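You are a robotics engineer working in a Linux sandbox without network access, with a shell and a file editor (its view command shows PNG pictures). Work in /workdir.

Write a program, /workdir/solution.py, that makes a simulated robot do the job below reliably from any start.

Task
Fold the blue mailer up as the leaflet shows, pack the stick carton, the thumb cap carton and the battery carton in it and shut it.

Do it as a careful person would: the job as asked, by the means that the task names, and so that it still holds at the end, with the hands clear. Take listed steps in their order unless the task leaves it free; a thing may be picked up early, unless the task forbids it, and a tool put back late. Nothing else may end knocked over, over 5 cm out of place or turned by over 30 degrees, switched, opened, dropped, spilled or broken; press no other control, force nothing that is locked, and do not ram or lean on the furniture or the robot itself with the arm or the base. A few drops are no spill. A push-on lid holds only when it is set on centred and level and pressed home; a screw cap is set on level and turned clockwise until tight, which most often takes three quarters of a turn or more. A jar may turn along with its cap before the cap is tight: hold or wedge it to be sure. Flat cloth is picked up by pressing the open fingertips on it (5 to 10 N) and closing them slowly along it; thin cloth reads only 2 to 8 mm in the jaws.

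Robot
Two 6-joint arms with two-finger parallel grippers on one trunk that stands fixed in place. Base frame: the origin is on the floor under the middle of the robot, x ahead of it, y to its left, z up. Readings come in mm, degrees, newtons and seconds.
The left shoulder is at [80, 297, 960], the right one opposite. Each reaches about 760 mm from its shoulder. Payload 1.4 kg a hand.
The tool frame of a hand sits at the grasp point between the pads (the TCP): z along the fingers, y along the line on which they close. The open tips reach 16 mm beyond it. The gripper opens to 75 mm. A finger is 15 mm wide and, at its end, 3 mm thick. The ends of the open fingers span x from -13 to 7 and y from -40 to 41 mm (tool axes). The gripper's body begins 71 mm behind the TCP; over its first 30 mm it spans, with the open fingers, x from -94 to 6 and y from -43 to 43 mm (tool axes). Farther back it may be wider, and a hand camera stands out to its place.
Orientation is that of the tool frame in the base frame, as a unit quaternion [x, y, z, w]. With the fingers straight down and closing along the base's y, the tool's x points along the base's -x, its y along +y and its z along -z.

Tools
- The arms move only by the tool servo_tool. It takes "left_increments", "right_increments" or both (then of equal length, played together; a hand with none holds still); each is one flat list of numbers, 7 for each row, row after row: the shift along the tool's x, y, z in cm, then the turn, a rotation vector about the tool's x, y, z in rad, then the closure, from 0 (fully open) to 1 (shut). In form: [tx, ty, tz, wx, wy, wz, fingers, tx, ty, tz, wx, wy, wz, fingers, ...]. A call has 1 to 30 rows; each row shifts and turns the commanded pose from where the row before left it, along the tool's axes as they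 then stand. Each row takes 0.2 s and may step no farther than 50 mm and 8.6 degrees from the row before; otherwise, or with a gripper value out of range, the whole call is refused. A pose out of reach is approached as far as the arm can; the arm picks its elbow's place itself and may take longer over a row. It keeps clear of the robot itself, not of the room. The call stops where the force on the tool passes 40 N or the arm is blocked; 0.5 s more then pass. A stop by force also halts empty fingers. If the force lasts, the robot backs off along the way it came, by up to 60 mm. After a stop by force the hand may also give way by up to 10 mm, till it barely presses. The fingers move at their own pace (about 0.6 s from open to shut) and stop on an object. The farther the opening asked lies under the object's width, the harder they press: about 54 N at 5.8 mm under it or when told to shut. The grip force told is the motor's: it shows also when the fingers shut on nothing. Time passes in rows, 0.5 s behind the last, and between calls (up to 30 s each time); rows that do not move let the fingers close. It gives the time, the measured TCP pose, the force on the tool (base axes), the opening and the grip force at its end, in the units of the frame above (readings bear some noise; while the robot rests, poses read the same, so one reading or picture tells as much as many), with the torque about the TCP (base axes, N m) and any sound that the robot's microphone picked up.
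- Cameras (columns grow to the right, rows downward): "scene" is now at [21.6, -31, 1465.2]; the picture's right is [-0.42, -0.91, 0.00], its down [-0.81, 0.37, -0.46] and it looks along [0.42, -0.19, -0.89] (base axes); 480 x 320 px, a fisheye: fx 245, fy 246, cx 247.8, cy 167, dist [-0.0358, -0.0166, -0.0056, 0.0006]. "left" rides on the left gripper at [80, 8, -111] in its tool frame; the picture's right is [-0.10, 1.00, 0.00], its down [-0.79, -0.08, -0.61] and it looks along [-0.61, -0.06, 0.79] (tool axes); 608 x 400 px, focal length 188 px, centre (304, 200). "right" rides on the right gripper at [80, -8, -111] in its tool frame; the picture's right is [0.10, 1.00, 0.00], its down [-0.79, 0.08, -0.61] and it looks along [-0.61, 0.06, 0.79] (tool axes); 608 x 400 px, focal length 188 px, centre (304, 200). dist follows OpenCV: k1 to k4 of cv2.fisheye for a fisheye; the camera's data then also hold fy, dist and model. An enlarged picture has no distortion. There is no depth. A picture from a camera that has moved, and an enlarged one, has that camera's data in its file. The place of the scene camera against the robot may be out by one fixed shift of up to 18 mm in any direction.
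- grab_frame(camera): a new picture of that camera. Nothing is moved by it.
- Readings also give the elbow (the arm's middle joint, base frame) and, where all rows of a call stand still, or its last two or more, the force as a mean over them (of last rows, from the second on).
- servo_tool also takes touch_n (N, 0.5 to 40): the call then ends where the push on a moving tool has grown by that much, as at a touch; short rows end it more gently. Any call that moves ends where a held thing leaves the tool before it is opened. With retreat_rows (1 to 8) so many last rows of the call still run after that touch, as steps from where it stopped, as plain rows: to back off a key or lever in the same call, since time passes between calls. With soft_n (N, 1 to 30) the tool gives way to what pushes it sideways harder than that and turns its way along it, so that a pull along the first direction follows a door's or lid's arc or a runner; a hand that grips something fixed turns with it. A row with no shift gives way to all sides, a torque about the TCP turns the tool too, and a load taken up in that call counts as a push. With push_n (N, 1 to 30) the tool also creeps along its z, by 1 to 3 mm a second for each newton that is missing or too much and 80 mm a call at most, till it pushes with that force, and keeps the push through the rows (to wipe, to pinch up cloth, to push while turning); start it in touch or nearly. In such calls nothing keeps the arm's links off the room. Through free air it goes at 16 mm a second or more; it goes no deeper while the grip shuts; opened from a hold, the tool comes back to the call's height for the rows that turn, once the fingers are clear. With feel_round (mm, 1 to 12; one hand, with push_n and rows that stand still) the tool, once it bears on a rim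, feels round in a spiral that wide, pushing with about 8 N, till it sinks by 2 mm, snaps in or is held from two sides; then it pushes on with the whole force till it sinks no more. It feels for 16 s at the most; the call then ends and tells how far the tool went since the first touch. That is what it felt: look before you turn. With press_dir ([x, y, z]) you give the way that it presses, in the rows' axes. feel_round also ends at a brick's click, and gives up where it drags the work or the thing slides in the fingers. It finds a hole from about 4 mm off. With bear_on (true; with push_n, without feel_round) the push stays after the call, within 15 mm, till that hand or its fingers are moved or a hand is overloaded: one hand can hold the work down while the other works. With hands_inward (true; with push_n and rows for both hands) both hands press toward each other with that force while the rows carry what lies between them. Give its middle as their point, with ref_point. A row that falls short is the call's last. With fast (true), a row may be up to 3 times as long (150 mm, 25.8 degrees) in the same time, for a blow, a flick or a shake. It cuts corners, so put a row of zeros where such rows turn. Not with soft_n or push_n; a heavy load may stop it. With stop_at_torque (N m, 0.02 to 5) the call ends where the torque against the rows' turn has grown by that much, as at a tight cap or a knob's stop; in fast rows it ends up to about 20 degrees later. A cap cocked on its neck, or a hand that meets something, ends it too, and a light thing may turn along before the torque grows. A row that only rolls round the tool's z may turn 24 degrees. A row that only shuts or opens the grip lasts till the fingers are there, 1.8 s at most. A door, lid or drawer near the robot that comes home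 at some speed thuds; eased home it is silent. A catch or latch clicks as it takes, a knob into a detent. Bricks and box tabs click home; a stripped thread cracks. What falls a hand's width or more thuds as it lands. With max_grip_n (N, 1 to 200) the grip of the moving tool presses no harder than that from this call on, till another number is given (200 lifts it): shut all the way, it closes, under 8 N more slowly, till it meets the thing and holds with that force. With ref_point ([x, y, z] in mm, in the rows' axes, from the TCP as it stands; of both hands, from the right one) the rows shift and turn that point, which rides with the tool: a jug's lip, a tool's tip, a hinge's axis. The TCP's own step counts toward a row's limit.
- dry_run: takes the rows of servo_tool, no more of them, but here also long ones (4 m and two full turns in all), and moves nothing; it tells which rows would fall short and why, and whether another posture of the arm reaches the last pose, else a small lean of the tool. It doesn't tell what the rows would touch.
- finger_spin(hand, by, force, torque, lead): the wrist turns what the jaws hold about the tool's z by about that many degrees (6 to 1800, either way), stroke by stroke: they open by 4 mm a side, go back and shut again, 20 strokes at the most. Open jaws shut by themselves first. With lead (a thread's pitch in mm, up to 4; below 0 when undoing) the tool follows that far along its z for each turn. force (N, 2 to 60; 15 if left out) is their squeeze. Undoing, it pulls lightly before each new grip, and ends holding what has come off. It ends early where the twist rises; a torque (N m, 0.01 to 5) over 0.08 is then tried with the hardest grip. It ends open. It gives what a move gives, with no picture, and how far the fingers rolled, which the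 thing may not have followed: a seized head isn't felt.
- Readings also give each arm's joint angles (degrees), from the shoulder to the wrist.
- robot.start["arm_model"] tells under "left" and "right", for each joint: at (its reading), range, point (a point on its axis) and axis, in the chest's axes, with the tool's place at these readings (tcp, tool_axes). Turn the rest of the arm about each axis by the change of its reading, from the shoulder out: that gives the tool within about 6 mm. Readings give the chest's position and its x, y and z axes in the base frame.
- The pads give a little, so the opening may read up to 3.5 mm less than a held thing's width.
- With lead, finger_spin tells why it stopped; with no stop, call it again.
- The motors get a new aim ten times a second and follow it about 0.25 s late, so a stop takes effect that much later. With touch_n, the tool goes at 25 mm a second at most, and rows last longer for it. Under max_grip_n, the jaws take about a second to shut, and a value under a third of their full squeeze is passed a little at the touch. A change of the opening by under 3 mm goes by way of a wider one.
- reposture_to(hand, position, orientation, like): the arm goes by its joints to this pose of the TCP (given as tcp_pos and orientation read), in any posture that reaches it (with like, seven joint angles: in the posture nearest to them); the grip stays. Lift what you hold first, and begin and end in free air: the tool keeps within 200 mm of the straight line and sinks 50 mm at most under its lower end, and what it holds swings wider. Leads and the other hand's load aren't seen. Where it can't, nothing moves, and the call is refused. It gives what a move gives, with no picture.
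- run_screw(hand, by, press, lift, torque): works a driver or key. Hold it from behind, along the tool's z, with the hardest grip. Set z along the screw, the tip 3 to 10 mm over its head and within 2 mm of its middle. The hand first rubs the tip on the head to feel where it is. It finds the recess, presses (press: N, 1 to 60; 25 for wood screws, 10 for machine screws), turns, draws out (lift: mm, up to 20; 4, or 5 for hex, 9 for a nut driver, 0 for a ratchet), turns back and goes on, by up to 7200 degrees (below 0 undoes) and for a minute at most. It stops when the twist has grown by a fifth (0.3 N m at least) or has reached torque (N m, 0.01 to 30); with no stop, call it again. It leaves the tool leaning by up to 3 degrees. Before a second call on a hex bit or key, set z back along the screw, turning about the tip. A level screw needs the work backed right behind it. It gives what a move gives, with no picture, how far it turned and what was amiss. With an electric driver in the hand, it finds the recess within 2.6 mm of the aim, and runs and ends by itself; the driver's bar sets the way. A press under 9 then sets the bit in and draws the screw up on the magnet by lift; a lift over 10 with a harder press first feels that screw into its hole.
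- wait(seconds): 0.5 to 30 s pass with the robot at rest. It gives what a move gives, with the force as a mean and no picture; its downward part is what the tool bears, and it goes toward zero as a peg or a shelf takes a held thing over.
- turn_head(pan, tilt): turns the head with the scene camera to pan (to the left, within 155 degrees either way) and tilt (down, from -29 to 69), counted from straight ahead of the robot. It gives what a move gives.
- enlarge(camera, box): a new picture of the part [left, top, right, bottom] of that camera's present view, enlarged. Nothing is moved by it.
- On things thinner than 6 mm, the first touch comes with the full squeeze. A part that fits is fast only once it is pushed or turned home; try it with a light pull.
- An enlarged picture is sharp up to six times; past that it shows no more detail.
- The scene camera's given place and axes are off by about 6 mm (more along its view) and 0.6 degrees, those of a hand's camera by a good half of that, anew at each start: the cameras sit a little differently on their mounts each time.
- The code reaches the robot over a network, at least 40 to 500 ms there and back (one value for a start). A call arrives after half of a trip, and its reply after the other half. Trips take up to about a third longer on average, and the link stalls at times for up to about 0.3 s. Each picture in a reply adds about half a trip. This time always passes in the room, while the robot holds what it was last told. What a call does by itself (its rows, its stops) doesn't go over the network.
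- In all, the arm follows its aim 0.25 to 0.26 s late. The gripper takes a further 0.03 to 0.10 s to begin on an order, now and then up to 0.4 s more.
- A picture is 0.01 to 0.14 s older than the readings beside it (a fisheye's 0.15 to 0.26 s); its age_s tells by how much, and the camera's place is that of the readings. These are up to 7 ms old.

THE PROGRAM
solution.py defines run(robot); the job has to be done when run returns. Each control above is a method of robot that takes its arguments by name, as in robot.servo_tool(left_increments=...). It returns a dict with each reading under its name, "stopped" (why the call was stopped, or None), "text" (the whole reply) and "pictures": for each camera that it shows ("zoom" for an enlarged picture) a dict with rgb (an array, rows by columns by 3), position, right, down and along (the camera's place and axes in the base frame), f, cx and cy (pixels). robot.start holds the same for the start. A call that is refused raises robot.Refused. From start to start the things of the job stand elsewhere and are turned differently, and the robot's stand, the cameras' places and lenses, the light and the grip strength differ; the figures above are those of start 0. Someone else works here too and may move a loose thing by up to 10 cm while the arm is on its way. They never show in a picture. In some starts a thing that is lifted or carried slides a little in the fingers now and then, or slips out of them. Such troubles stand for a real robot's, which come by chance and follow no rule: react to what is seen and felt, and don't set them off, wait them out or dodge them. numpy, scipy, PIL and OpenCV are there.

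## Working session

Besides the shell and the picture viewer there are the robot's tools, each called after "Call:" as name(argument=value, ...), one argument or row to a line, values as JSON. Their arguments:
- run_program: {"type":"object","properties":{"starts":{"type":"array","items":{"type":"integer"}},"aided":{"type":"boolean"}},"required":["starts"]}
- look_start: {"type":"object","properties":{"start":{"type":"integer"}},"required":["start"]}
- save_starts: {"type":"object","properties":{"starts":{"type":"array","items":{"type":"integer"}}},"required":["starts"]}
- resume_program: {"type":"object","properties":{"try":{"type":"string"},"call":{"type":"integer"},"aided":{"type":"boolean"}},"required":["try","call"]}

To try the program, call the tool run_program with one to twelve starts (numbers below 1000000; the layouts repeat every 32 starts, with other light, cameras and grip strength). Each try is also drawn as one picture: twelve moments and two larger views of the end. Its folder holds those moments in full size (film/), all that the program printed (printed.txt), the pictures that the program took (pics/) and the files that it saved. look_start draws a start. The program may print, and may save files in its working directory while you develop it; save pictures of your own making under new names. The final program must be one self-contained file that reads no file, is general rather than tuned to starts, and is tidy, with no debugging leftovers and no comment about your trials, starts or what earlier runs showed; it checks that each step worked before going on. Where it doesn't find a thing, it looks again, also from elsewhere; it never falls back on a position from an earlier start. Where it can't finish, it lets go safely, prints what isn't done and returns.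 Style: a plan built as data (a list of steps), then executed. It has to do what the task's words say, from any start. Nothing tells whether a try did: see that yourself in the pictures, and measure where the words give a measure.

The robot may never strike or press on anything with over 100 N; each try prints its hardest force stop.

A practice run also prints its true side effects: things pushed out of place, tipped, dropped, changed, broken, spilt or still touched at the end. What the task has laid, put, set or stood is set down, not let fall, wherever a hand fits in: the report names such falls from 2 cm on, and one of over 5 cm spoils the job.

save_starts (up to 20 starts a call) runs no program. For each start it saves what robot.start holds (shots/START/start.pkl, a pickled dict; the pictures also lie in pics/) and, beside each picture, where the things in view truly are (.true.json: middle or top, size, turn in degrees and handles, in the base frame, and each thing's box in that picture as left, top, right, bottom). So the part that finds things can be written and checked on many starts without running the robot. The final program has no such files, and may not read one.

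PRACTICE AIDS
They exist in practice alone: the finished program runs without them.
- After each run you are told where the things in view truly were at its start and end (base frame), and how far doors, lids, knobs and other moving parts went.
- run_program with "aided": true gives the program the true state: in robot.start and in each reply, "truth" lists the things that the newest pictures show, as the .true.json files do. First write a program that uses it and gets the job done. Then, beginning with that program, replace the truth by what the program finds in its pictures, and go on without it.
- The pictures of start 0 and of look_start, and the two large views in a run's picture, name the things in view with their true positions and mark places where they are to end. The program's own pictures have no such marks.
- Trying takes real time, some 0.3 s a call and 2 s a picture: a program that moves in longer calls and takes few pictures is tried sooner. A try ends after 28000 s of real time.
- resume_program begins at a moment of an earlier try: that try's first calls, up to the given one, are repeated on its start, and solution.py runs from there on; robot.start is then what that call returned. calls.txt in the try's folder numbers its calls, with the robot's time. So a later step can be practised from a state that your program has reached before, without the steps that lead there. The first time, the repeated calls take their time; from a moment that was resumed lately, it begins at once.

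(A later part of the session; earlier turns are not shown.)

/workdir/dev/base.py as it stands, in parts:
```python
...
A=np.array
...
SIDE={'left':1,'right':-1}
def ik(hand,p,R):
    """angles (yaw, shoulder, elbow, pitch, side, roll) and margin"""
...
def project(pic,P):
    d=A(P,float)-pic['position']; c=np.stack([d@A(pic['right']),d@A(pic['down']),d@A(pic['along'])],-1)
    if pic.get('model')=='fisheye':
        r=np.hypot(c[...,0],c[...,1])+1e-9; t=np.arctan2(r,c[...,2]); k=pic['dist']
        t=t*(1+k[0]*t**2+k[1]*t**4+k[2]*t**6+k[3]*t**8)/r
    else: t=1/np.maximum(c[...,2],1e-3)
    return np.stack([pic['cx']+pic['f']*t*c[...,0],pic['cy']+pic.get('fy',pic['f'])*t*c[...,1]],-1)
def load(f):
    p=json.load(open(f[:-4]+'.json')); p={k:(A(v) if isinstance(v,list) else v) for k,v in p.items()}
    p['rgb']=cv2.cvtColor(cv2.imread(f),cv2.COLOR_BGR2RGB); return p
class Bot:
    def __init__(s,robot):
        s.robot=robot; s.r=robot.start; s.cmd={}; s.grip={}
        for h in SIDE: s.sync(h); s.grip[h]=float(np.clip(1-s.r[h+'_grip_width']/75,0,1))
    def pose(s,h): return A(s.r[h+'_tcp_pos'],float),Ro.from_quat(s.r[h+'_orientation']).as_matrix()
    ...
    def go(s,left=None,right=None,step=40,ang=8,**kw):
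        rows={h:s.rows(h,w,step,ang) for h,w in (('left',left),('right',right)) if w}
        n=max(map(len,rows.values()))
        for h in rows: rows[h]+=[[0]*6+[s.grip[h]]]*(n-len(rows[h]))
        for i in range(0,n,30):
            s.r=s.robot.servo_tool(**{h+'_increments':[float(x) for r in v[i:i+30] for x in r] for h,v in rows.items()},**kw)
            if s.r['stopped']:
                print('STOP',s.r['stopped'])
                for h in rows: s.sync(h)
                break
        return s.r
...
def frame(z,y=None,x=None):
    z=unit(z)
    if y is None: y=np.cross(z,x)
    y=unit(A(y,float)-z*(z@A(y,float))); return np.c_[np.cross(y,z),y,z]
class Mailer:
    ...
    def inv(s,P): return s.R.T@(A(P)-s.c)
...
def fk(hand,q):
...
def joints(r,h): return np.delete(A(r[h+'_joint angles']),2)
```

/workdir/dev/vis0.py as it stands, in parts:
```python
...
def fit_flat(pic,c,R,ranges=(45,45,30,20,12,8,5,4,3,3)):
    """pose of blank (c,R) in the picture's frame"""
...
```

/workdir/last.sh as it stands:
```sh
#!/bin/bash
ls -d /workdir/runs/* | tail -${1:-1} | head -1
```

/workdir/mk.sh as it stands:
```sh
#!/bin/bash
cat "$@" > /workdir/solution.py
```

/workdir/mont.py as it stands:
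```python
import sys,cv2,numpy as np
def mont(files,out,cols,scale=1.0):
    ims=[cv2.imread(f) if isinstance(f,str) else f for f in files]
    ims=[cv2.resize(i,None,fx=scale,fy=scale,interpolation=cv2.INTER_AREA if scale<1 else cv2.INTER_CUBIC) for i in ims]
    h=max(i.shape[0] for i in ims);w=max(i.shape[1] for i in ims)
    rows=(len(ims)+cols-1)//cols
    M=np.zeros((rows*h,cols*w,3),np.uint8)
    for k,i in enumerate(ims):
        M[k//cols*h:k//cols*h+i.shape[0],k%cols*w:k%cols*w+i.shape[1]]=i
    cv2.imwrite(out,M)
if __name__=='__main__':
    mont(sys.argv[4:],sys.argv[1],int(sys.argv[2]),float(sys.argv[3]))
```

```bash
cd /workdir; cat > dev/an1.py <<'E'
exec(open('dev/base.py').read());exec(open('dev/vis0.py').read())
import sys
out=[];ims=[]
for d in sys.argv[1:]:
    for L in pickle.load(open(d+'/log.pkl','rb')):
        h=L['h'];pic=L['pic'];c0,R0=L['M']
        c,R,n,med=fit_flat(pic,c0,R0)
        p=A(L['r'][h+'_tcp_pos']);Q=Ro.from_quat(L['r'][h+'_orientation']).as_matrix()
        pt=R0@R.T@(p-c)+c0; Qt=R0@R.T@Q
        q=joints(L['r'],h); qc=ik(h,*L['cmd'])[0]; qt=ik(h,pt,Qt)[0]
        print(h[0],n,f'{med:.2f}','dp',pt-p,'dR',np.degrees(Ro.from_matrix(Qt@Q.T).as_rotvec()),'dq',qt-q,'trk',(q-qc)*np.sign(qc-L['q0']))
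        out.append(dict(d=d,h=h,q=q,qc=qc,q0=L['q0'],pt=pt,Qt=Qt,n=n,med=med,p=p,Q=Q))
        im=pic['rgb'][...,::-1].copy()
        if 'dbg' in pic:
            uv,ok,_,_=pic['dbg']
            for u,o in zip(uv,ok):
                if abs(u).max()<2000: cv2.circle(im,(int(u[0]),int(u[1])),1,(0,255,0) if o else (0,0,255),-1)
        ims.append(im)
pickle.dump(out,open('cal.pkl','wb'))
from mont import mont
mont(ims[:32:3],'m.png',4,.7)
E
python3 dev/an1.py $(./last.sh 2) $(./last.sh)
```

```text
l 226 0.16 dp [ 2.1  2.8 -1.6] dR [ 0.   0.  -0.6] dq [-0.5 -0.4  1.2 -1.5  0.2 -1.4] trk [ 0.  -0.8 -0.1 -0.4 -0.5 -0.7]
l 235 0.15 dp [-4.4  1.7 -1.2] dR [-0.3 -0.6 -1.4] dq [ 0.1 -1.3  2.4 -1.7 -0.2 -1.2] trk [-0.3 -0.7 -0.8 -0.3 -0.5 -0.5]
l 203 0.11 dp [-0.4  2.8 -2. ] dR [-0.6 -1.5 -1.2] dq [-0.3 -0.8  1.7 -1.6 -0.2 -1.7] trk [-0.2 -0.8 -0.3 -0.3 -0.6 -0.4]
l 239 0.17 dp [0.4 0.7 0. ] dR [-0.5 -1.4 -1.1] dq [-0.3 -0.9  1.7 -1.9 -0.5 -1.5] trk [-0.2 -0.6 -0.3 -0.6 -0.2 -0.4]
l 206 0.09 dp [-3.2  5.7 -2.8] dR [ 0.3 -0.8 -1.4] dq [-0.2 -1.   2.4 -2.  -0.4 -1.7] trk [-0.1 -0.6 -0.1 -0.1 -0.3 -0.4]
l 250 0.15 dp [-4.5  3.7 -3.5] dR [ 0.2 -0.3 -1.2] dq [ 0.1 -0.9  2.4 -1.9 -0.1 -1.1] trk [-0.2 -0.6 -0.4 -0.1 -0.3 -0.4]
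l 243 0.12 dp [ 0.6  2.3 -2.3] dR [-0.9 -1.6 -0.9] dq [-0.4 -1.7  3.2 -2.9 -0.4 -1.5] trk [-0.2 -1.2 -1.5 -1.  -0.7 -0.5]
l 175 0.14 dp [-3.5  1.5 -0.2] dR [-0.6 -0.8 -0.9] dq [-0.2 -1.4  2.3 -1.8 -0.3 -1. ] trk [-0.3 -0.7  0.  -0.  -0.4 -0.3]
l 176 0.16 dp [ 3.3  1.7 -1.8] dR [-1.  -1.1 -0.7] dq [-0.5 -0.8  1.4 -2.  -0.1 -1.3] trk [-0.3 -0.6  0.2 -0.3 -0.1 -0.4]
l 115 0.26 dp [1.8 4.1 0.7] dR [-0.1 -0.9 -1.3] dq [-0.7 -0.7  1.5 -1.5 -0.5 -2. ] trk [-0.3 -0.7 -0.2 -0.8  0.1 -0.3]
l 190 0.24 dp [ 1.6 -0.5 -2.2] dR [-0.7 -0.9 -1.1] dq [-0.1 -1.   2.2 -2.4 -0.  -1.2] trk [-0.3 -0.8 -0.8 -0.5 -0.  -0.4]
l 140 0.15 dp [-5.7  2.2 -1.2] dR [-0.6 -1.2 -1.3] dq [-0.  -1.5  3.2 -2.1 -0.4 -1.5] trk [-0.3 -0.9  0.1  0.2 -0.7 -0.2]
l 192 0.09 dp [-5.4  3.4 -0.3] dR [ 0.4 -0.6 -1.3] dq [-0.2 -1.   2.1 -1.7 -0.6 -1.6] trk [-0.3 -0.8 -0.2 -0.1 -0.7 -0.3]
l 204 0.16 dp [-4.7 -0.4 -0.2] dR [-0.4 -0.8 -1.4] dq [ 0.2 -1.9  3.5 -2.4 -0.2 -1.2] trk [-0.2 -1.1 -1.2 -0.9 -0.5 -0.7]
l 217 0.14 dp [ 0.1  4.8 -2.3] dR [-0.6 -0.7 -1. ] dq [-0.6 -1.4  3.1 -2.5 -0.5 -1.4] trk [-0.2 -1.  -0.1 -0.1 -0.5 -0.4]
l 157 0.11 dp [-1.1  5.7 -1.5] dR [ 0.3 -1.4 -0.9] dq [-0.4 -0.7  2.  -1.9 -0.1 -1.7] trk [-0.3 -0.8  0.  -0.  -0.5 -0.3]
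r 201 0.19 dp [11.9 -8.8  2.2] dR [-4.4  0.4  3.6] dq [-1.3  0.9 -1.4  2.2  2.  -5.5] trk [-0.2 -0.5 -0.4 -0.5 -0.6 -0.4]
r 179 0.20 dp [11.8 -9.1  1.5] dR [-3.8  0.3  4. ] dq [-1.1  1.1 -1.4  2.   2.1 -5.2] trk [ 0.1 -1.  -0.9 -0.7 -0.3 -0.5]
r 122 0.15 dp [10.7 -9.2 -9.1] dR [-3.7 -2.3  2.8] dq [-1.2  1.8 -1.   1.6  1.7 -5.5] trk [-0.  -0.9 -0.7 -0.6 -0.3 -0.2]
r 208 0.10 dp [ 1.   1.4 -8.2] dR [-5.2 -0.4  3.2] dq [ 0.9  3.1 -4.8  4.3  2.8 -3.7] trk [-0.1 -0.7 -0.8 -0.6 -0.6 -0.5]
r 227 0.15 dp [ 2.7 -9.7 -8.7] dR [-5.1 -1.1  2.8] dq [ 0.3  1.7 -1.1  1.7  2.7 -3.8] trk [-0.4 -0.7 -0.3 -0.2 -0.5 -0.4]
r 248 0.17 dp [-0.9 -5.4 -1.4] dR [-2.8 -0.2  4.3] dq [ 0.8  1.3 -1.8  2.2  2.5 -3.3] trk [-0.1 -0.7 -0.4 -0.4 -0.2 -0.6]
r 161 0.14 dp [-3.8  1.7 -6.8] dR [-3.3 -1.5  2.9] dq [ 1.1  1.8 -3.7  3.8  2.9 -3.3] trk [-0.1 -0.7 -0.3 -0.5 -0.5 -0.4]
r 145 0.15 dp [-3.2 -7.7 -5.4] dR [-4.8  0.8  3. ] dq [ 0.6  1.6 -1.5  2.4  2.6 -3.3] trk [-0.3 -1.5 -0.9  0.1 -0.6 -0.5]
r 220 0.12 dp [  5.7 -10.9  -8.4] dR [-5.1 -1.5  1.9] dq [-0.6  2.   0.2 -0.2  1.8 -4.9] trk [-0.2 -0.8 -0.3 -0.1 -0.2 -0.5]
r 220 0.20 dp [-2.7 -4.6 -2.1] dR [-3.4 -0.1  4.1] dq [ 1.1  1.  -1.2  1.8  2.7 -3.2] trk [-0.1 -1.  -0.9 -0.9 -0.4 -0.4]
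r 236 0.19 dp [  7.8 -11.   -1.6] dR [-4.6 -0.3  3.4] dq [-0.7  0.9 -0.5  1.5  2.2 -5. ] trk [-0.4 -0.9 -0.6 -0.3 -0.8 -0.3]
r 210 0.14 dp [ 0.5  0.4 -8.1] dR [-3.8 -0.9  3.9] dq [ 1.   3.3 -5.2  4.4  3.  -3.5] trk [-0.2 -0.9 -0.4 -0.3 -0.4 -0.1]
r 226 0.13 dp [-4.5 -2.6 -9.9] dR [-3.6 -1.6  2.3] dq [ 1.3  0.3  0.4  0.5  3.1 -3.1] trk [-0.1 -0.9 -0.5 -0.6 -0.4 -0.6]
r 179 0.19 dp [-4.6  0.6 -4.6] dR [-3.4 -0.   3.9] dq [ 1.3  2.3 -4.1  3.7  2.7 -3. ] trk [-0.  -0.8 -0.6 -0.3 -0.3 -0.2]
r 210 0.13 dp [ 0.4 -4.7 -8.1] dR [-5.6 -0.   2.4] dq [ 0.9  2.6 -2.1  2.1  2.9 -3.3] trk [-0.2 -1.  -0.5 -0.2 -0.6 -0.6]
r 135 0.12 dp [ 11.6 -12.9  -7.9] dR [-4.6 -2.3  2.5] dq [-0.9  0.6  1.7 -0.8  2.2 -5.1] trk [-0.2 -0.5 -0.3 -0.1 -0.5 -0.3]
l 218 0.12 dp [ 0.4 -5.4 -7.1] dR [-0.7 -4.1  1.8] dq [ 0.5 -3.3  6.  -7.6 -0.2  2.4] trk [-0.3 -0.4 -0.2 -0.6 -0.3 -0.1]
l 209 0.10 dp [-11.1  -7.8  -7.4] dR [-5.  -2.4  1.8] dq [ 2.4 -0.5  2.5 -4.9 -0.4  4.8] trk [-0.2 -0.6 -0.3 -0.3 -0.7 -0.4]
l 231 0.17 dp [ 2.1 -5.2 -0. ] dR [-2.4 -3.5  1.5] dq [ 0.3 -2.7  3.8 -5.2 -0.3  1.9] trk [-0.2 -0.7 -0.4 -0.4 -0.4 -0.3]
l 213 0.12 dp [-0.8 -8.6  1.8] dR [-1.6 -2.9  1.3] dq [ 1.5 -3.   3.4 -5.4  0.3  3.2] trk [-0.2 -0.5 -0.3 -0.3 -0.5 -0.1]
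l 211 0.15 dp [-2.7 -7.9 -6.6] dR [-2.8 -3.4  2. ] dq [ 0.7 -4.8  9.4 -9.  -0.3  2.6] trk [-0.3 -1.  -0.8 -0.4 -0.5 -0.4]
l 241 0.14 dp [-0.9 -8.2  4.1] dR [-1.8 -3.3  1.4] dq [ 1.4 -3.1  3.7 -5.1  0.2  3. ] trk [-0.4 -0.6 -0.5 -0.2 -0.5 -0.5]
l 203 0.11 dp [ 0.8 -3.3 -5.8] dR [-2.1 -4.1  2. ] dq [ 0.2 -3.7  6.8 -7.5 -0.2  2.1] trk [-0.2 -0.7 -0.3 -0.2 -0.2 -0.4]
l 205 0.09 dp [-2.3 -8.5  8.1] dR [-4.3 -2.   1.2] dq [ 1.1 -2.2  2.7 -4.4  0.3  2.7] trk [-0.4 -0.8 -0.4 -0.4 -0.5 -0.2]
l 184 0.15 dp [-1.9 -4.3 -1.3] dR [-2.2 -3.4  1.5] dq [ 0.5 -3.9  7.6 -7.5 -0.1  2. ] trk [-0.4 -1.  -1.  -0.6 -0.6 -0.4]
l 178 0.14 dp [-0.9 -6.4 -4.8] dR [-2.4 -3.6  2.1] dq [ 0.5 -4.3  8.6 -8.6 -0.   2.7] trk [-0.2 -0.7 -0.4 -0.  -0.1 -0.2]
l 251 0.14 dp [-3.  -7.4  4.5] dR [-4.3 -2.1  1.5] dq [ 0.9 -2.2  3.5 -4.9  0.   2.8] trk [-0.2 -0.9 -0.6 -0.5 -0.5 -0.5]
l 236 0.13 dp [ 1.6 -6.2 -5.1] dR [-0.8 -3.8  1.6] dq [ 0.7 -2.9  4.9 -6.7 -0.1  2.4] trk [-0.2 -0.6 -0.4 -0.2 -0.7 -0.4]
l 178 0.10 dp [ 2.6 -1.2 -3.5] dR [-1.3 -3.9  1.9] dq [-0.2 -2.6  4.4 -6.  -0.2  1.7] trk [-0.4 -0.8 -0.4 -0.4 -0.5 -0.3]
l 191 0.15 dp [-2.8 -8.5 -3.8] dR [-2.3 -3.8  2. ] dq [ 1.5 -2.7  4.1 -6.  -0.4  3.5] trk [-0.4 -0.4 -0.2 -0.3 -0.1 -0.2]
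l 127 0.15 dp [ -5.3 -10.8   6.2] dR [-3.7 -1.9  1.1] dq [ 1.6 -1.7  2.6 -4.6  0.1  3.1] trk [-0.4 -0.8 -0.1 -0.5 -0.6 -0.6]
l 184 0.18 dp [ -5.6 -10.5  -3.3] dR [-2.5 -3.4  1.6] dq [ 1.7 -2.8  5.1 -6.7 -0.2  3.3] trk [-0.1 -1.  -1.3 -0.6 -0.4 -0.6]
r 175 0.10 dp [  5.  -10.5  -4.4] dR [-2.3  2.6  0.5] dq [-1.3  1.  -1.7  2.8 -1.8 -1.8] trk [-0.1 -0.4  0.3 -0.6 -0.7 -0.1]
r 140 0.13 dp [ 0.8 -6.1 -3.6] dR [-1.   2.1  0.9] dq [-0.8  1.3 -2.5  3.3 -1.5 -1.2] trk [-0.2  0.  -0.4  0.2 -0.5 -0.7]
r 142 0.14 dp [ 3.5 -7.8 -5.8] dR [-1.5  2.   1. ] dq [-1.5  0.6 -0.7  2.2 -2.2 -1.4] trk [-0.1 -1.  -0.5 -0.5 -0.2 -0.1]
r 227 0.15 dp [ 4.2 -8.6  2.2] dR [-1.1  2.9 -0. ] dq [-1.7  2.3 -4.3  4.4 -1.6 -1.7] trk [-0.3 -0.4 -0.1 -0.  -0.2 -0.2]
r 171 0.13 dp [ 2.  -7.8 -6.2] dR [-1.4  2.7 -0.1] dq [-1.3  0.7 -0.6  1.7 -1.8 -1.4] trk [-0.2 -0.9 -0.3 -0.2 -0.6 -0.5]
r 151 0.16 dp [ 3.5 -4.9 -3.7] dR [-1.3  2.7  0.1] dq [-1.2  1.7 -2.6  2.9 -1.7 -1.5] trk [-0.  -1.  -0.8 -0.7 -0.5 -0.2]
r 121 0.09 dp [ 0.6 -9.1 -5.9] dR [-1.4  1.8  1. ] dq [-1.3  0.1  0.3  1.8 -2.  -1.6] trk [-0.2 -1.  -0.6 -0.3 -0.9 -0.8]
r 217 0.23 dp [-0.7 -2.4 -0.7] dR [0.1 2.3 0.2] dq [-0.7  1.4 -2.7  2.9 -1.7 -1. ] trk [-0.1 -1.3 -1.3 -0.8 -0.5 -0.2]
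r 206 0.11 dp [  6.7 -12.1  -3.4] dR [-2.   2.4  0.5] dq [-1.8  1.  -1.5  2.9 -1.9 -1.9] trk [-0.3 -1.1 -0.5 -0.5 -0.6 -0.3]
r 229 0.16 dp [ 6.6 -6.1  2.5] dR [-0.6  2.3  0. ] dq [-1.5  2.6 -4.7  4.3 -1.2 -1.7] trk [-0.  -1.1 -1.1 -0.9 -0.4 -0.4]
r 150 0.12 dp [  4.  -12.   -0.5] dR [-0.4  2.3  0.9] dq [-1.6  1.9 -3.6  5.1 -1.7 -2.3] trk [-0.2 -1.  -0.1 -0.2 -0.7 -0.4]
r 136 0.16 dp [ 3.3 -9.5 -1.3] dR [-1.   2.9  0.3] dq [-1.5  1.7 -3.4  4.1 -1.8 -1.4] trk [-0.3 -0.8 -0.1 -0.8 -0.4 -0.3]
r 215 0.14 dp [ 2.9 -6.1 -3.7] dR [-1.6  1.9  1.2] dq [-1.9  0.2 -0.9  2.6 -2.5 -1.9] trk [-0.1 -0.8 -0.4 -0.5 -0.6 -0.4]
r 216 0.16 dp [ 5.  -6.8  2.6] dR [-0.6  2.2  0.3] dq [-1.5  1.5 -3.1  3.6 -1.  -1.8] trk [-0.2 -0.8 -1.  -0.8 -0.5 -0.2]
r 229 0.19 dp [ 2.2 -7.2 -6.7] dR [-1.1  2.5  0.4] dq [-1.1  1.1 -1.4  2.2 -1.7 -1.1] trk [-0.2 -0.4  0.3  0.2 -0.4 -0.7]
r 213 0.15 dp [  3.  -12.8  -1.3] dR [-1.2  2.7  0.6] dq [-1.9  0.7 -1.   3.2 -1.7 -2.3] trk [-0.2 -0.9 -0.1  0.  -0.5 -0.4]
```

```bash
cd /workdir; cat > dev/an2.py <<'E'
exec(open('dev/base.py').read())
from scipy.optimize import least_squares
D=pickle.load(open('cal.pkl','rb'))
def grav(h,q):
    p,R,pts,ax=fk(h,q)
    ms=[(1.5,(pts[1]+pts[2])/2,2),(1.0,(pts[2]+pts[3])/2,3),(.45,pts[3],3),(.4,pts[4],4),(.7,p+R@[-40,0,-95],6)]
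    t=np.zeros(6)
    for m,c,n in ms:
        for j in range(n): t[j]+=np.cross(c-pts[j],[0,0,-9.81*m])@ax[j]/1000
    return t
def model(x,d,h):
    q=ik(h,d['p'],d['Q'])[0]
    p,R,_,_=fk(h,q+x[12:18]+x[18:24]*grav(h,q)+x[24:30]*np.sign(d['qc']-d['q0']))
    p=p+R@x[6:9]; R=R@Ro.from_rotvec(np.radians(x[9:12])).as_matrix()
    B=Ro.from_rotvec(np.radians(x[3:6])).as_matrix(); o=A([60,300*SIDE[h],920])
    return B@(p-o)+o+x[:3],B@R
for name,mask in [('base+tool',range(12)),('joints+tool',range(6,18)),('all',range(18)),('sag',range(24)),('lash',list(range(24))+list(range(24,30)))]:
  print(name)
  for dd in sorted({d['d'] for d in D}):
    for h in SIDE:
        S=[d for d in D if d['d']==dd and d['h']==h]; mask=list(mask)
        sig=np.r_[[8]*3,[2]*3,[3]*3,[.5]*3,[2.5]*6,[.5]*6,[.3]*6]
        def res(y):
            x=np.zeros(30);x[mask]=y;r=[]
            for d in S:
                p,R=model(x,d,h); r+=[*(p-d['pt']),*(3*np.degrees(Ro.from_matrix(R@d['Qt'].T).as_rotvec()))]
            return np.r_[r,.7*y/sig[mask]]
        s=least_squares(res,np.zeros(len(mask))); r=s.fun[:6*len(S)].reshape(-1,6); x=np.zeros(30);x[mask]=s.x
        print(' ',h[0],'rms %.2f %.2f'%(r[:,:3].std(),r[:,3:].std()/3),*([x[:6],x[6:12],x[12:18],x[18:24].round(2),x[24:]] if name in('all','lash') else []))
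E
python3 dev/an2.py
```

```text
base+tool
  l rms 1.28 0.27
  r rms 2.36 0.39
  l rms 3.39 0.67
  r rms 2.51 0.43
joints+tool
  l rms 1.00 0.22
  r rms 2.14 0.23
  l rms 3.06 0.31
  r rms 1.58 0.24
all
  l rms 0.74 0.16 [-0.   1.8  1.8  0.  -1.3 -0. ] [ 2.6  1.8  0.  -0.2  0.1  0. ] [ 0.   0.7  1.5 -1.9 -0.9 -1. ] [0. 0. 0. 0. 0. 0.] [0. 0. 0. 0. 0. 0.]
  r rms 0.86 0.16 [ 7.4  6.7 -0.4 -0.1 -1.  -0. ] [ 6.1  3.6  1.1  0.2 -0.3 -0.2] [-0.   0.7  0.7  1.6  1.6 -3.8] [0. 0. 0. 0. 0. 0.] [0. 0. 0. 0. 0. 0.]
  l rms 0.81 0.17 [-15.8   5.1   2.1   0.1  -0.4  -0.1] [-3.   1.5  5.5 -0.1 -0.1 -0.1] [ 0.2  0.2  0.  -4.1 -0.5  2. ] [0. 0. 0. 0. 0. 0.] [0. 0. 0. 0. 0. 0.]
  r rms 0.82 0.17 [ 8.9 -1.4 -0.7 -0.3 -0.6 -0.2] [-3.1 -1.7 -4.   0.4 -0.1  0. ] [-0.3  0.5  0.4  1.7 -2.3 -0.7] [0. 0. 0. 0. 0. 0.] [0. 0. 0. 0. 0. 0.]
sag
  l rms 0.59 0.14
  r rms 0.69 0.17
  l rms 0.58 0.14
  r rms 0.69 0.14
lash
  l rms 0.31 0.11 [-0.9  2.1 -0.6  0.1 -1.2  0. ] [ 2.5  1.5 -0.2 -0.2  0.1  0. ] [-0.  -0.   0.6 -1.5 -1.  -1.1] [0.  0.1 0.1 0.3 0.1 0. ] [-0.1 -0.  -0.  -0.1 -0.1 -0.1]
  r rms 0.54 0.13 [ 7.4  6.9 -3.5 -0.2 -1.  -0. ] [ 5.7  3.9  1.2  0.2 -0.3 -0.2] [-0.1 -0.4 -0.4  2.   1.5 -3.9] [-0.   0.1  0.2  0.5 -0.1  0.1] [-0.1 -0.   0.  -0.1 -0.1 -0.1]
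  l rms 0.41 0.11 [-15.6   5.2  -1.3  -0.1  -0.4  -0.1] [-3.1  1.2  6.  -0.1 -0.1 -0.1] [ 0.2 -0.9 -0.4 -3.3 -0.4  2. ] [0.  0.1 0.  0.7 0.2 0. ] [-0.2 -0.  -0.  -0.  -0.1 -0. ]
  r rms 0.45 0.10 [ 8.8 -2.  -3.1 -0.3 -0.6 -0.2] [-3.3 -1.4 -4.   0.3 -0.1  0. ] [-0.3 -0.2 -0.4  2.1 -2.4 -0.6] [0.  0.1 0.1 0.4 0.2 0. ] [-0.1 -0.   0.1 -0.  -0.1 -0.1]
```

```bash
cd /workdir; cat > dev/an3.py <<'E'
exec(open('dev/base.py').read())
T={('runs/012_start11','left'):[2.5,1.5,-.2,-.2,.1,0],('runs/012_start11','right'):[5.7,3.9,1.2,.2,-.3,-.2],('runs/012_start29','left'):[-3.1,1.2,6,-.1,-.1,-.1],('runs/012_start29','right'):[-3.3,-1.4,-4,.3,-.1,0]}
ims=[]
for (d,h),t in T.items():
    L=[l for l in pickle.load(open(d+'/log.pkl','rb')) if l['h']==h][0]
    s=pickle.load(open(f"shots/{d.split('start')[1]}/start.pkl",'rb'))
    for pic,r,w in ((L['pic'],L['r'],0),(s['pictures'][h],s,37.5)):
        p=A(r[h+'_tcp_pos']);Q=Ro.from_quat(r[h+'_orientation']).as_matrix()
        pts=A([[x,sg*(w+y),16] for sg in (1,-1) for x,y in ((7,0),(7,3),(-5,3))])
        im=cv2.resize(pic['rgb'][140:240,240:370,::-1],None,fx=4,fy=4,interpolation=cv2.INTER_CUBIC)
        for col,P in (((0,0,255),pts),((0,255,0),(pts-t[:3])@Ro.from_rotvec(np.radians(t[3:])).as_matrix())):
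            for u in project(pic,P@Q.T+p): cv2.circle(im,(int((u[0]-240)*4),int((u[1]-140)*4)),2,col,-1)
        ims.append(im)
    print(h,pic['f'],Q.T@(pic['position']-p),Q.T@pic['along']*100)
from mont import mont
mont(ims,'m.png',4,.9)
X=[];Y=[]
for h,cmd,r in pickle.load(open('runs/008_start11/log.pkl','rb')):
    q=joints(r,h); p,R,pts,ax=fk(h,q)
    tau=np.cross(ax,p-pts)@A(r[h+'_wrist_force'])/1000+ax@A(r[h+'_wrist_torque'])
    X.append(np.radians(q-ik(h,*cmd)[0]));Y.append(tau)
X=A(X);Y=A(Y);k=(X*Y).sum(0)/(X*X).sum(0);print(k,(Y-k*X).std(0)*10,Y.std(0)*10)
E
python3 dev/an3.py
```

```text
left 187.6 [  80.     7.5 -110.3] [-60.9  -6.   79.1]
right 187.6 [  79.9   -7.1 -110.2] [-61.   6.  79.]
left 187.6 [  81.     8.1 -110.4] [-60.8  -5.9  79.2]
right 187.6 [  81.4   -8.6 -109.8] [-60.9   6.   79.1]
[74.6 64.7 64.1 14.4 10.4  7.8] [ 6.1 10.5  5.8  4.7  1.8  0.6] [ 9.5 20.7 10.3  6.9  3.2  0.9]
```

View /workdir/m.png

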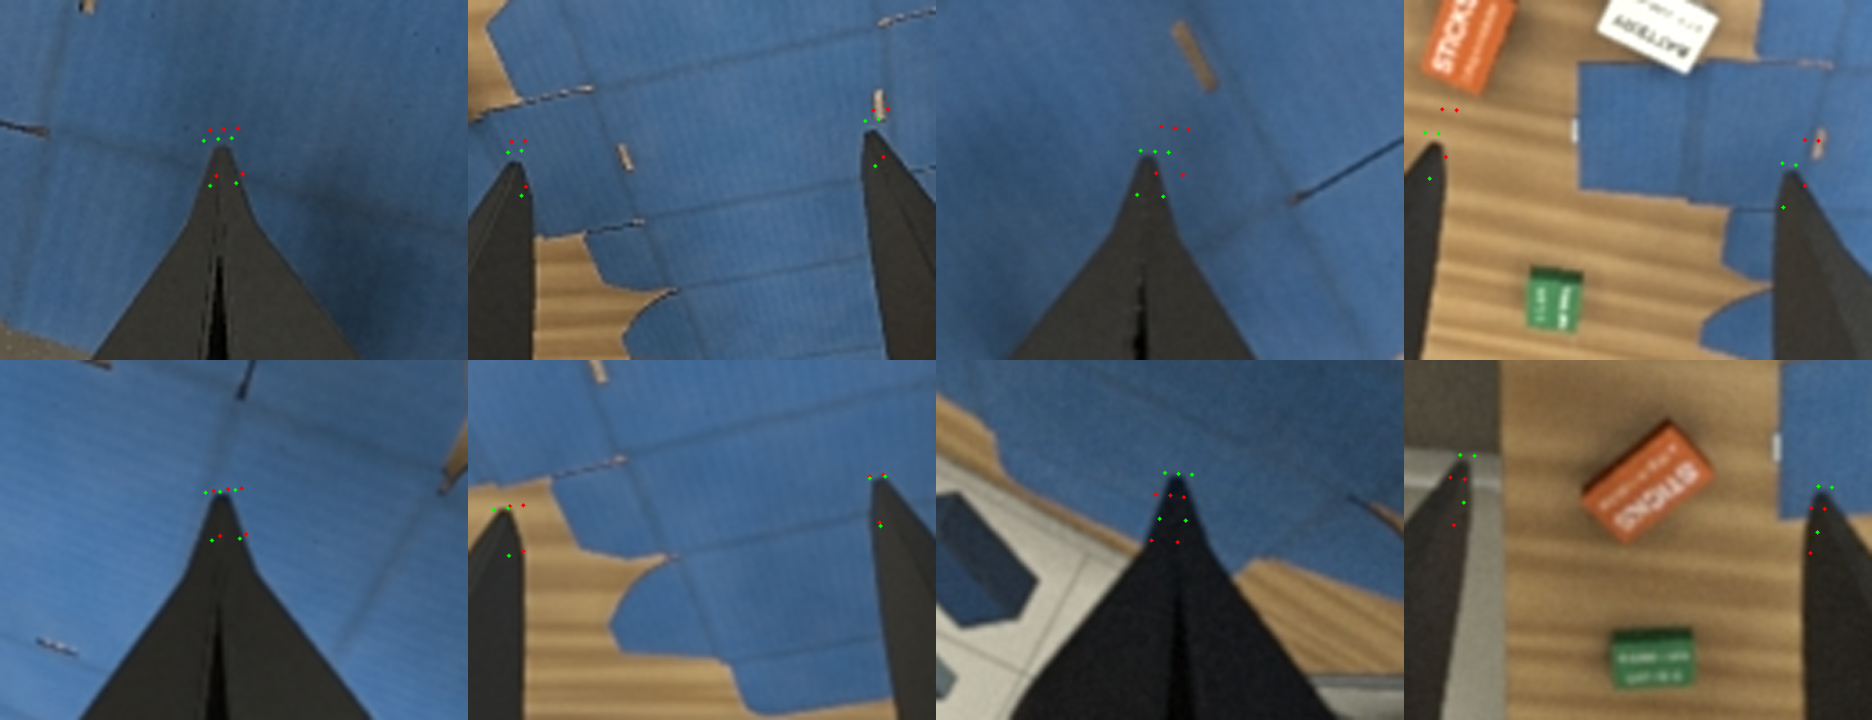

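```bash
cd /workdir
cat > dev/p0_geom.py <<'E'
import cv2
import numpy as np
from scipy.optimize import least_squares
from scipy.spatial.transform import Rotation

HANDS = {"left": 1, "right": -1}
X, Y, Z = np.eye(3)


class Failed(Exception):
    """A step that could not be done."""


# ---------------------------------------------------------------- geometry

def vec(*values):
    return np.array(values, float).ravel()


def unit(v):
    v = np.asarray(v, float)
    return v / np.linalg.norm(v)


def turn(rotvec):
    """Rotation matrix of a rotation vector in degrees."""
    return cv2.Rodrigues(np.radians(np.asarray(rotvec, float)))[0]


def turn_of(R):
    """Rotation vector, in degrees, of a rotation matrix."""
    return np.degrees(Rotation.from_matrix(R).as_rotvec())


def cos(deg):
    return np.cos(np.radians(deg))


def sin(deg):
    return np.sin(np.radians(deg))


def heading(v):
    return np.degrees(np.arctan2(v[1], v[0]))


def wrap(deg, period=360):
    return (deg + period / 2) % period - period / 2


def lean(azimuth, tilt):
    """The downward direction, leant by tilt so that it points toward azimuth."""
    return vec(sin(tilt) * cos(azimuth), sin(tilt) * sin(azimuth), -cos(tilt))


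def tool_axes(z, x):
    """Tool axes with the fingers along z and the camera's side toward x."""
    z = unit(z)
    y = unit(np.cross(z, x))
    return np.column_stack([np.cross(y, z), y, z])


class Frame:
    """A rigid placement: origin p and axes R."""

    def __init__(self, p=(0, 0, 0), R=np.eye(3)):
        self.p, self.R = np.array(p, float), np.array(R, float)

    def __call__(self, points):
        return np.asarray(points, float) @ self.R.T + self.p

    def __matmul__(self, other):
        return Frame(self(other.p), self.R @ other.R)

    def inverse(self):
        return Frame(-self.R.T @ self.p, self.R.T)

    def toward(self, other, share):
        return Frame(self.p + share * (other.p - self.p), self.R @ turn(share * turn_of(self.R.T @ other.R)))


def level_frame(x, y, z, yaw):
    return Frame((x, y, z), turn(Z * yaw))


# -------------------------------------------------------------- kinematics

WRIST_TO_TCP = vec(44, 0, 166.3)
TIP = vec(0, 0, 16)
OPENING = 75.0


def shoulder(hand):
    return vec(60, 300 * HANDS[hand], 960)


def chain(hand, q):
    """Tool frame, joint points and joint axes at the angles q."""
    s = HANDS[hand]
    links = (((0, 0, 0), -s * Z, 0), ((20, 0, 0), Y, 0), ((0, 0, 264), Y, 0),
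             ((-60, 0, 245), Y, 0), ((0, 0, 74), -s * X, 90), ((0, 0, 0), -s * Z, 0))
    p, R, points, axes = shoulder(hand), np.eye(3), [], []
    for angle, (link, axis, zero) in zip(q, links):
        p = p + R @ link
        points.append(p)
        axes.append(R @ axis)
        R = R @ turn(axis * (angle - zero))
    return Frame(p + R @ WRIST_TO_TCP, R), np.array(points), np.array(axes)


def solve_joints(hand, tool):
    """Joint angles for a tool frame, and how far (degrees) they stay from their limits."""
    s = HANDS[hand]
    wrist = tool(-WRIST_TO_TCP) - shoulder(hand)
    yaw = heading(wrist)
    M = turn(-Z * yaw) @ tool.R
    pitch = wrap(np.degrees(np.arctan2(M[0, 2], M[2, 2])) - 120) + 120
    side = -np.degrees(np.arcsin(np.clip(M[1, 2], -1, 1)))
    roll = np.degrees(np.arctan2(M[1, 0], M[1, 1]))
    r, z = np.hypot(*wrist[:2]) - 20 - 74 * sin(pitch), wrist[2] - 74 * cos(pitch)
    upper, fore, span = 264.0, 252.24, np.hypot(r, z)
    bend = np.arccos(np.clip((span ** 2 - upper ** 2 - fore ** 2) / (2 * upper * fore), -1, 1))
    lift = np.degrees(np.arctan2(r, z) - np.arctan2(fore * np.sin(bend), upper + fore * np.cos(bend)))
    elbow = np.degrees(bend) + 13.76
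    q = vec(-s * yaw, lift, elbow, pitch - lift - elbow, 90 - s * side, -s * roll)
    margin = min(88 - abs(q[3]), 88 - abs(side), 118 - abs(roll), 175 - elbow, (upper + fore - span) / 2)
    return q, margin


def joint_torques(points, axes, at, force):
    return np.cross(axes, at - points) @ force / 1000


def gravity_torques(tool, points, axes):
    masses = ((1.5, points[1:3].mean(0), 2), (1.0, points[2:4].mean(0), 3), (0.45, points[3], 3),
              (0.4, points[4], 4), (0.7, tool((-40, 0, -95)), 6))
    return sum(joint_torques(points, axes, at, -9.81 * kg * Z) * (np.arange(6) < n) for kg, at, n in masses)


E
cat > dev/p1_arm.py <<'E'
# -------------------------------------------------------------------- arms

STIFFNESS = np.radians([80, 80, 80, 15, 10, 10])
TRAIL = vec(0.22, 0.75, 0.45, 0.33, 0.45, 0.38)
SAG = vec(0, 0.1, 0.1, 0.45, 0.15, 0)


class Aim:
    """A waypoint: a tool frame, the opening and the force that the fingertips are to give."""

    def __init__(self, tool, opening=0.0, force=(0, 0, 0)):
        self.tool, self.opening, self.force = tool, float(opening), np.array(force, float)

    def toward(self, other, share):
        return Aim(self.tool.toward(other.tool, share), self.opening + share * (other.opening - self.opening),
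                   self.force + share * (other.force - self.force))

    def shifted(self, shift, force=(0, 0, 0)):
        return Aim(Frame(self.tool.p + shift, self.tool.R), self.opening, force)

    def opened(self, opening):
        return Aim(self.tool, opening, self.force)


class Arm:
    """One arm: what it reads, what it was told, and how both differ from where it truly is."""

    def __init__(self, hand, reply):
        self.hand = hand
        self.errors = np.zeros(18)
        self.read(reply)
        self.settle()

    def read(self, reply):
        self.reading = Frame(reply[self.hand + "_tcp_pos"],
                             Rotation.from_quat(reply[self.hand + "_orientation"]).as_matrix())
        self.opening = reply[self.hand + "_grip_width"]
        self.force = vec(reply[self.hand + "_wrist_force"])

    def settle(self):
        """Take the measured pose as the commanded one, as the robot does after a stop."""
        self.command = self.reading
        self.aim = Aim(self.tool, getattr(self, "aim", self).opening)
        self.joints = solve_joints(self.hand, self.reading)[0]
        self.slack = np.zeros(6)

    def base_error(self, errors):
        pivot = shoulder(self.hand)
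        return Frame(pivot + errors[:3], turn(errors[3:6])) @ Frame(-pivot)

    def true_tool(self, reading, errors):
        q = solve_joints(self.hand, reading)[0]
        q = q + errors[6:12] + SAG * gravity_torques(*chain(self.hand, q))
        return self.base_error(errors) @ chain(self.hand, q)[0]

    def mount_error(self, errors):
        return Frame(errors[12:15], turn(errors[15:18]))

    @property
    def tool(self):
        return self.true_tool(self.reading, self.errors)

    def joints_for(self, tool):
        q, margin = solve_joints(self.hand, self.base_error(self.errors).inverse() @ tool)
        return q - self.errors[6:12] - SAG * gravity_torques(*chain(self.hand, q)), margin

    def margin(self, aims):
        return min(solve_joints(self.hand, chain(self.hand, q)[0])[1] if m > 0 else m
                   for q, m in (self.joints_for(aim.tool) for aim in aims))

    def path(self, aims, step):
        """The waypoints filled in so that no step is longer than step mm or 6 degrees."""
        filled, last = [], self.aim
        for aim in aims:
            length = max(np.linalg.norm(aim.tool.p - last.tool.p) / step,
                         np.linalg.norm(turn_of(last.tool.R.T @ aim.tool.R)) / min(6, step / 3),
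                         np.linalg.norm(aim.force - last.force) / 5)
            count = max(1, int(np.ceil(length - 1e-6)))
            filled += [last.toward(aim, (i + 1) / count) for i in range(count)]
            last = aim
        return filled

    def rows_to(self, aim):
        """Servo rows to one waypoint, leading the joints by their friction and by the wanted force."""
        q = self.joints_for(aim.tool)[0]
        tool, points, axes = chain(self.hand, q)
        self.slack = np.clip(self.slack + 2 * (q - self.joints), -TRAIL, TRAIL)
        lead = joint_torques(points, axes, tool(TIP), aim.force) / STIFFNESS
        goal = chain(self.hand, q + self.slack + lead)[0]
        size = max(np.linalg.norm(goal.p - self.command.p) / 48,
                   np.linalg.norm(turn_of(self.command.R.T @ goal.R)) / 8.4)
        count, start, rows = max(1, int(np.ceil(size))), self.command, []
        for i in range(count):
            following = start.toward(goal, (i + 1) / count)
            step = self.command.inverse() @ following
            rows.append([*step.p / 10, *np.radians(turn_of(step.R)), np.clip(1 - aim.opening / OPENING, 0, 1)])
            self.command = following
        self.aim, self.joints = aim, q
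        return rows


class Body:
    """The robot with both arms."""

    def __init__(self, robot):
        self.robot = robot
        self.arms = {hand: Arm(hand, robot.start) for hand in HANDS}
        self.head_error = Frame()
        self.reply = robot.start

    def note(self, reply):
        self.reply = reply
        for arm in self.arms.values():
            arm.read(reply)

    def move(self, step=30, **ways):
        """Play lists of waypoints, one list for each hand named; False if the robot stopped early."""
        paths = {hand: self.arms[hand].path(aims, step) for hand, aims in ways.items()}
        rows = {hand: [] for hand in paths}
        for i in range(max(map(len, paths.values()))):
            for hand, path in paths.items():
                rows[hand] += self.arms[hand].rows_to(path[min(i, len(path) - 1)])
            longest = max(map(len, rows.values()))
            for played in rows.values():
                played += [[0] * 6 + played[-1][6:]] * (longest - len(played))
        for first in range(0, longest, 30):
            self.note(self.robot.servo_tool(**{
                hand + "_increments": [float(v) for row in played[first:first + 30] for v in row]
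                for hand, played in rows.items()}))
            if self.reply["stopped"]:
                self.halted(ways)
                return False
        return True

    def halted(self, hands):
        print("STOPPED", self.reply["stopped"])
        for hand in hands:
            self.arms[hand].settle()

    def swing(self, hand, aim):
        """Waypoints to an aim along a straight line of the joints."""
        arm = self.arms[hand]
        start, end = (solve_joints(hand, a.tool)[0] for a in (arm.aim, aim))
        count = int(np.abs(end - start).max() / 5) + 1
        return [Aim(chain(hand, start + (end - start) * (i + 1) / count)[0], aim.opening) for i in range(count)]

    def reposture(self, hand, tool):
        arm = self.arms[hand]
        self.note(self.robot.reposture_to(hand=hand, position=tool.p.tolist(),
                                          orientation=Rotation.from_matrix(tool.R).as_quat().tolist()))
        arm.settle()
        arm.command = tool

    def picture(self, camera):
        data = self.robot.grab_frame(camera=camera)["pictures"][camera]
        return View(data, self.camera_error(camera))

    def camera_error(self, camera):
        if camera == "scene":
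            return self.head_error
        arm = self.arms[camera]
        return arm.tool @ arm.mount_error(arm.errors) @ arm.reading.inverse()

    def face(self, point):
        """Turn the head toward a point and take a picture."""
        way = point - self.robot.start["pictures"]["scene"]["position"][2] * Z
        tilt = np.degrees(np.arctan2(-way[2], np.hypot(*way[:2])))
        self.note(self.robot.turn_head(pan=float(heading(way)), tilt=float(min(tilt, 68))))
        self.wide = self.picture("scene")
        return self.wide

    def close_up(self, point, radius):
        """An enlarged picture from the head of what lies within radius of a point."""
        middle = self.wide.project(point)
        half = self.wide.f * radius / np.linalg.norm(point - self.wide.frame.p)
        height, width = self.wide.rgb.shape[:2]
        box = np.clip(vec(middle - half, middle + half), 0, (width, height) * 2)
        data = self.robot.enlarge(camera="scene", box=[int(v) for v in box])["pictures"]["zoom"]
        return View(data, self.head_error)


E
cat > dev/p2_vision.py <<'E'
# ------------------------------------------------------------------ vision

class View:
    """A picture with its camera."""

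    def __init__(self, data, error):
        self.rgb, self.f = data["rgb"], data["f"]
        self.scale = vec(data["f"], data.get("fy", data["f"]))
        self.centre = vec(data["cx"], data["cy"])
        self.dist = data["dist"] if data.get("model") == "fisheye" else None
        axes = Rotation.from_matrix(np.column_stack([data["right"], data["down"], data["along"]])).as_matrix()
        self.stated = Frame(data["position"], axes)
        self.frame = error @ self.stated
        smooth = cv2.GaussianBlur(self.rgb.astype(np.float32), (0, 0), 0.7)
        self.blue = (smooth[..., 2] - smooth[..., 0]) / (smooth[..., 2] + smooth[..., 0] + 25)

    def project(self, points):
        c = (np.asarray(points, float) - self.frame.p) @ self.frame.R
        if self.dist is None:
            gain = 1 / np.maximum(c[..., 2:], 1e-3)
        else:
            r = np.linalg.norm(c[..., :2], axis=-1, keepdims=True) + 1e-9
            angle = np.arctan2(r, c[..., 2:])
            gain = angle * np.polyval([*self.dist[::-1], 1], angle ** 2) / r
        return self.centre + self.scale * gain * c[..., :2]

    def sample(self, image, pixels):
        grid = (np.clip(pixels, -1e4, 1e4) - 0.5).astype(np.float32)
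        return cv2.remap(image, grid[..., 0], grid[..., 1], cv2.INTER_LINEAR)


def blank_outline():
    """The right half of the flat blank's cut edges, the card on their left."""
    ear = [(128, 54.5), (132, 58), (132, 104), (107, 118.5), (85, 120), (85, 122.3)]
    front = [(0, -111.5), (7.4, -114.6), (10.5, -122.3)] + [(x, -y) for x, y in ear[::-1]]
    side = [(132, -53), (159.5, -53), (159.8, -48.5), (235, -45.5), (235, 45.5), (159.8, 48.5), (159.5, 53), (132, 53)]
    wing = [(76.7, 124.5), (88, 125.5), (100, 130), (112, 137.5), (125, 149.5), (138.5, 166), (138.5, 192.5),
            (76.7, 214), (76.7, 221.5), (72, 221.9)]
    tuck = [(50 + 22 * cos(a), 263.7 + 22 * sin(a)) for a in np.linspace(0, 90, 5)] + [(0, 285.7)]
    return [front, side, ear, wing + tuck]


def edge_samples(line, spacing=5):
    """Points along a polyline with their outward normals."""
    points, normals = [], []
    for a, b in zip(np.array(line[:-1], float), np.array(line[1:], float)):
        length = np.linalg.norm(b - a)
        count = int(length / spacing) if length > 6 else 0
        for share in (np.arange(count) + 0.5) / max(count, 1):
            points.append([*(a + share * (b - a)), 3])
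            normals.append([(b - a)[1] / length, (a - b)[0] / length, 0])
    return np.reshape(points, (-1, 3)), np.reshape(normals, (-1, 3))


def flat_edges():
    points, normals = (np.vstack(part) for part in zip(*map(edge_samples, blank_outline())))
    return np.vstack([points, points * (-1, 1, 1)]), np.vstack([normals, normals * (-1, 1, 1)])


def find_edges(view, points, normals, reach):
    """For each model point: its pixel, the outward direction, how far off blue meets wood, and if it does."""
    pixels = view.project(points)
    along = view.project(points + 0.5 * np.cross(Z, normals)) - pixels
    out = along[:, ::-1] * (1, -1) / (np.linalg.norm(along, axis=1, keepdims=True) + 1e-9)
    out *= np.sign(((view.project(points + 0.5 * normals) - pixels) * out).sum(1, keepdims=True))
    steps = np.arange(-reach - 3, reach + 3.01, 0.5)
    blue = view.sample(view.blue, pixels[:, None] + out[:, None] * steps[:, None])
    drop = (blue[:, 4:-8] - blue[:, 8:-4]) * (blue[:, :-12] > 0.12) * (blue[:, 12:] < -0.05)
    drop *= 1 - 0.5 * (steps[6:-6] / reach) ** 2
    best = np.clip(drop.argmax(1), 1, drop.shape[1] - 2)
    before, peak, after = (drop[np.arange(len(best)), best + i] for i in (-1, 0, 1))
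    fine = 0.25 * (before - after) / np.minimum(before - 2 * peak + after, -1e-3) * (before > 0) * (after > 0)
    ahead = (points - view.frame.p) @ view.frame.R[:, 2] > 20
    return pixels, out, steps[6:-6][best] + np.clip(fine, -0.5, 0.5), (peak > 0.1) & ahead


def fit_flat(view, blank, reaches=(45, 45, 30, 20, 12, 8, 5, 4, 3, 3)):
    """Lay the flat blank's outline on a picture: its frame, the fit's information and the edge points met."""
    points, normals = flat_edges()
    for reach in reaches:
        placed = blank(points)
        pixels, out, miss, found = find_edges(view, placed, normals @ blank.R.T, reach)
        if found.sum() < 20:
            return blank, np.zeros((6, 6)), 0
        moves = [axis for axis in np.eye(3)] + [np.cross(axis, placed - blank.p) / 100 for axis in np.eye(3)]
        J = np.column_stack([((view.project(placed + 0.1 * m) - pixels) * out).sum(1) * 10 for m in moves])
        change = np.zeros(6)
        for _ in range(6):
            weight = found / (1 + ((miss - J @ change) / max(0.5, reach / 6)) ** 2)
            information = (J.T * weight) @ J
            change = np.linalg.solve(information + np.eye(6) * 0.003 * reach, (J.T * weight) @ miss)
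        blank = Frame(blank.p + change[:3], turn(np.degrees(change[3:] / 100)) @ blank.R)
    return blank, information, int((found & (np.abs(miss - J @ change) < 1)).sum())


E
cat > dev/p3_calib.py <<'E'
# ------------------------------------------------------------- calibration

ERROR_SPREAD = np.repeat([15, 1.2, 2.5, 2.5, 3.5, 0.35], 3)


def calibrate(arm, blank, shots):
    """Fit the arm's errors to where its camera saw the blank from several poses."""
    def misses(errors):
        terms = [errors / ERROR_SPREAD]
        for reading, seen, root in shots:
            expected = arm.true_tool(reading, errors) @ arm.mount_error(errors) @ seen
            terms.append(root @ vec(expected.p - blank.p, np.radians(turn_of(expected.R @ blank.R.T)) * 100))
        return np.concatenate(terms)
    arm.errors = least_squares(misses, arm.errors, x_scale=ERROR_SPREAD, loss="soft_l1", f_scale=2).x
    arm.aim = Aim(arm.true_tool(chain(arm.hand, arm.joints)[0], arm.errors), arm.aim.opening)


def sighting(body, hand, blank):
    """Where the hand's camera sees the blank, in the tool's axes, or None."""
    arm, view = body.arms[hand], body.picture(hand)
    seen, information, count = fit_flat(view, blank)
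    if count < 70:
        return None
    lever = np.eye(6)
    lever[:3, 3:] = np.cross(np.eye(3), arm.tool.p - blank.p).T / 100
    spread = np.linalg.inv(information / 2 + 1e-6 * np.eye(6))
    back = np.linalg.inv(lever)
    spread = spread + back @ np.diag([0.5] * 3 + [0.25] * 3) ** 2 @ back.T
    root = np.linalg.cholesky(np.linalg.inv(spread)).T
    return arm.reading, arm.reading.inverse() @ body.camera_error(hand).inverse() @ seen, root


def park_aim(hand, opening=0):
    return Aim(Frame((270, 400 * HANDS[hand], 970), tool_axes(-Z, -X)), opening)


def calibration_aims(arm, blank):
    """Poses over the blank, with many rolls and leans, from which the hand's camera sees it."""
    s = HANDS[arm.hand]
    for roll, azimuth, tilt in ((0, 0, 10), (-80, 90, 35), (-80, -90, 20), (0, 180, 15), (0, 0, 45),
                                (80, 90, 20), (80, -90, 35)):
        for back in np.arange(0, 1, 0.1):
            place = blank((0, 20, 90))
            place[:2] += back * (shoulder(arm.hand) - place)[:2] * 0.6
            out = heading(place - shoulder(arm.hand))
            R = tool_axes(lean(out + s * azimuth, tilt), turn(Z * (out + s * roll)) @ -X)
            aim = Aim(Frame(place, R))
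            if arm.margin([aim]) > 6:
                yield aim
                break


def calibrate_arm(body, hand, blank):
    arm, shots = body.arms[hand], []
    for aim in calibration_aims(arm, blank):
        body.move(**{hand: body.swing(hand, aim) + [aim]}, step=45)
        shot = sighting(body, hand, blank)
        if shot:
            shots.append(shot)
            calibrate(arm, blank, shots)
    body.move(**{hand: body.swing(hand, park_aim(hand))}, step=45)
    return shots


E
cat > dev/dbg.py <<'E'
import pickle
np.set_printoptions(precision=1,suppress=True,linewidth=170)
def true_blank(truth):
    t=[t for t in truth if t['name']=='blue mailer'][0]
    return level_frame(*t['centre'][:2],740,t['yaw'])
def angles(truth,all=False):
    o=[];m=''
    for t in truth:
        if t['name']=='blue mailer': m=f"M({t['centre'][0]:.0f},{t['centre'][1]:.0f},{t['centre'][2]:.0f}) {t['yaw']:.0f} t{t['tilt']:.0f} "
        if 'now' in t and (all or abs(t['now'])>.25): o.append(''.join(w[0] for w in t['name'].split()[2:]).upper()+('id' if t['name'].endswith('lid') else '')+f"={t['now']:.0f}")
    return m+' '.join(sorted(o))
def dump(body,name='state.pkl',**kw):
    pickle.dump(dict(arms={h:dict(errors=a.errors,command=(a.command.p,a.command.R),aim=(a.aim.tool.p,a.aim.tool.R,a.aim.opening,a.aim.force),joints=a.joints,slack=a.slack) for h,a in body.arms.items()},**kw),open(name,'wb'))
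E
cat > dev/x1.py <<'E'
def run(robot):
    b=Body(robot); B=true_blank(robot.start['truth'])
    for h in HANDS: b.reposture(h,park_aim(h).tool)
    for h in HANDS:
        shots=calibrate_arm(b,h,B); print(h,len(shots),b.arms[h].errors)
    b.face(B.p)
    dump(b)
E
./mk.sh dev/p0* dev/p1* dev/p2* dev/p3* dev/dbg.py dev/x1.py
```

```text
(no output)
```

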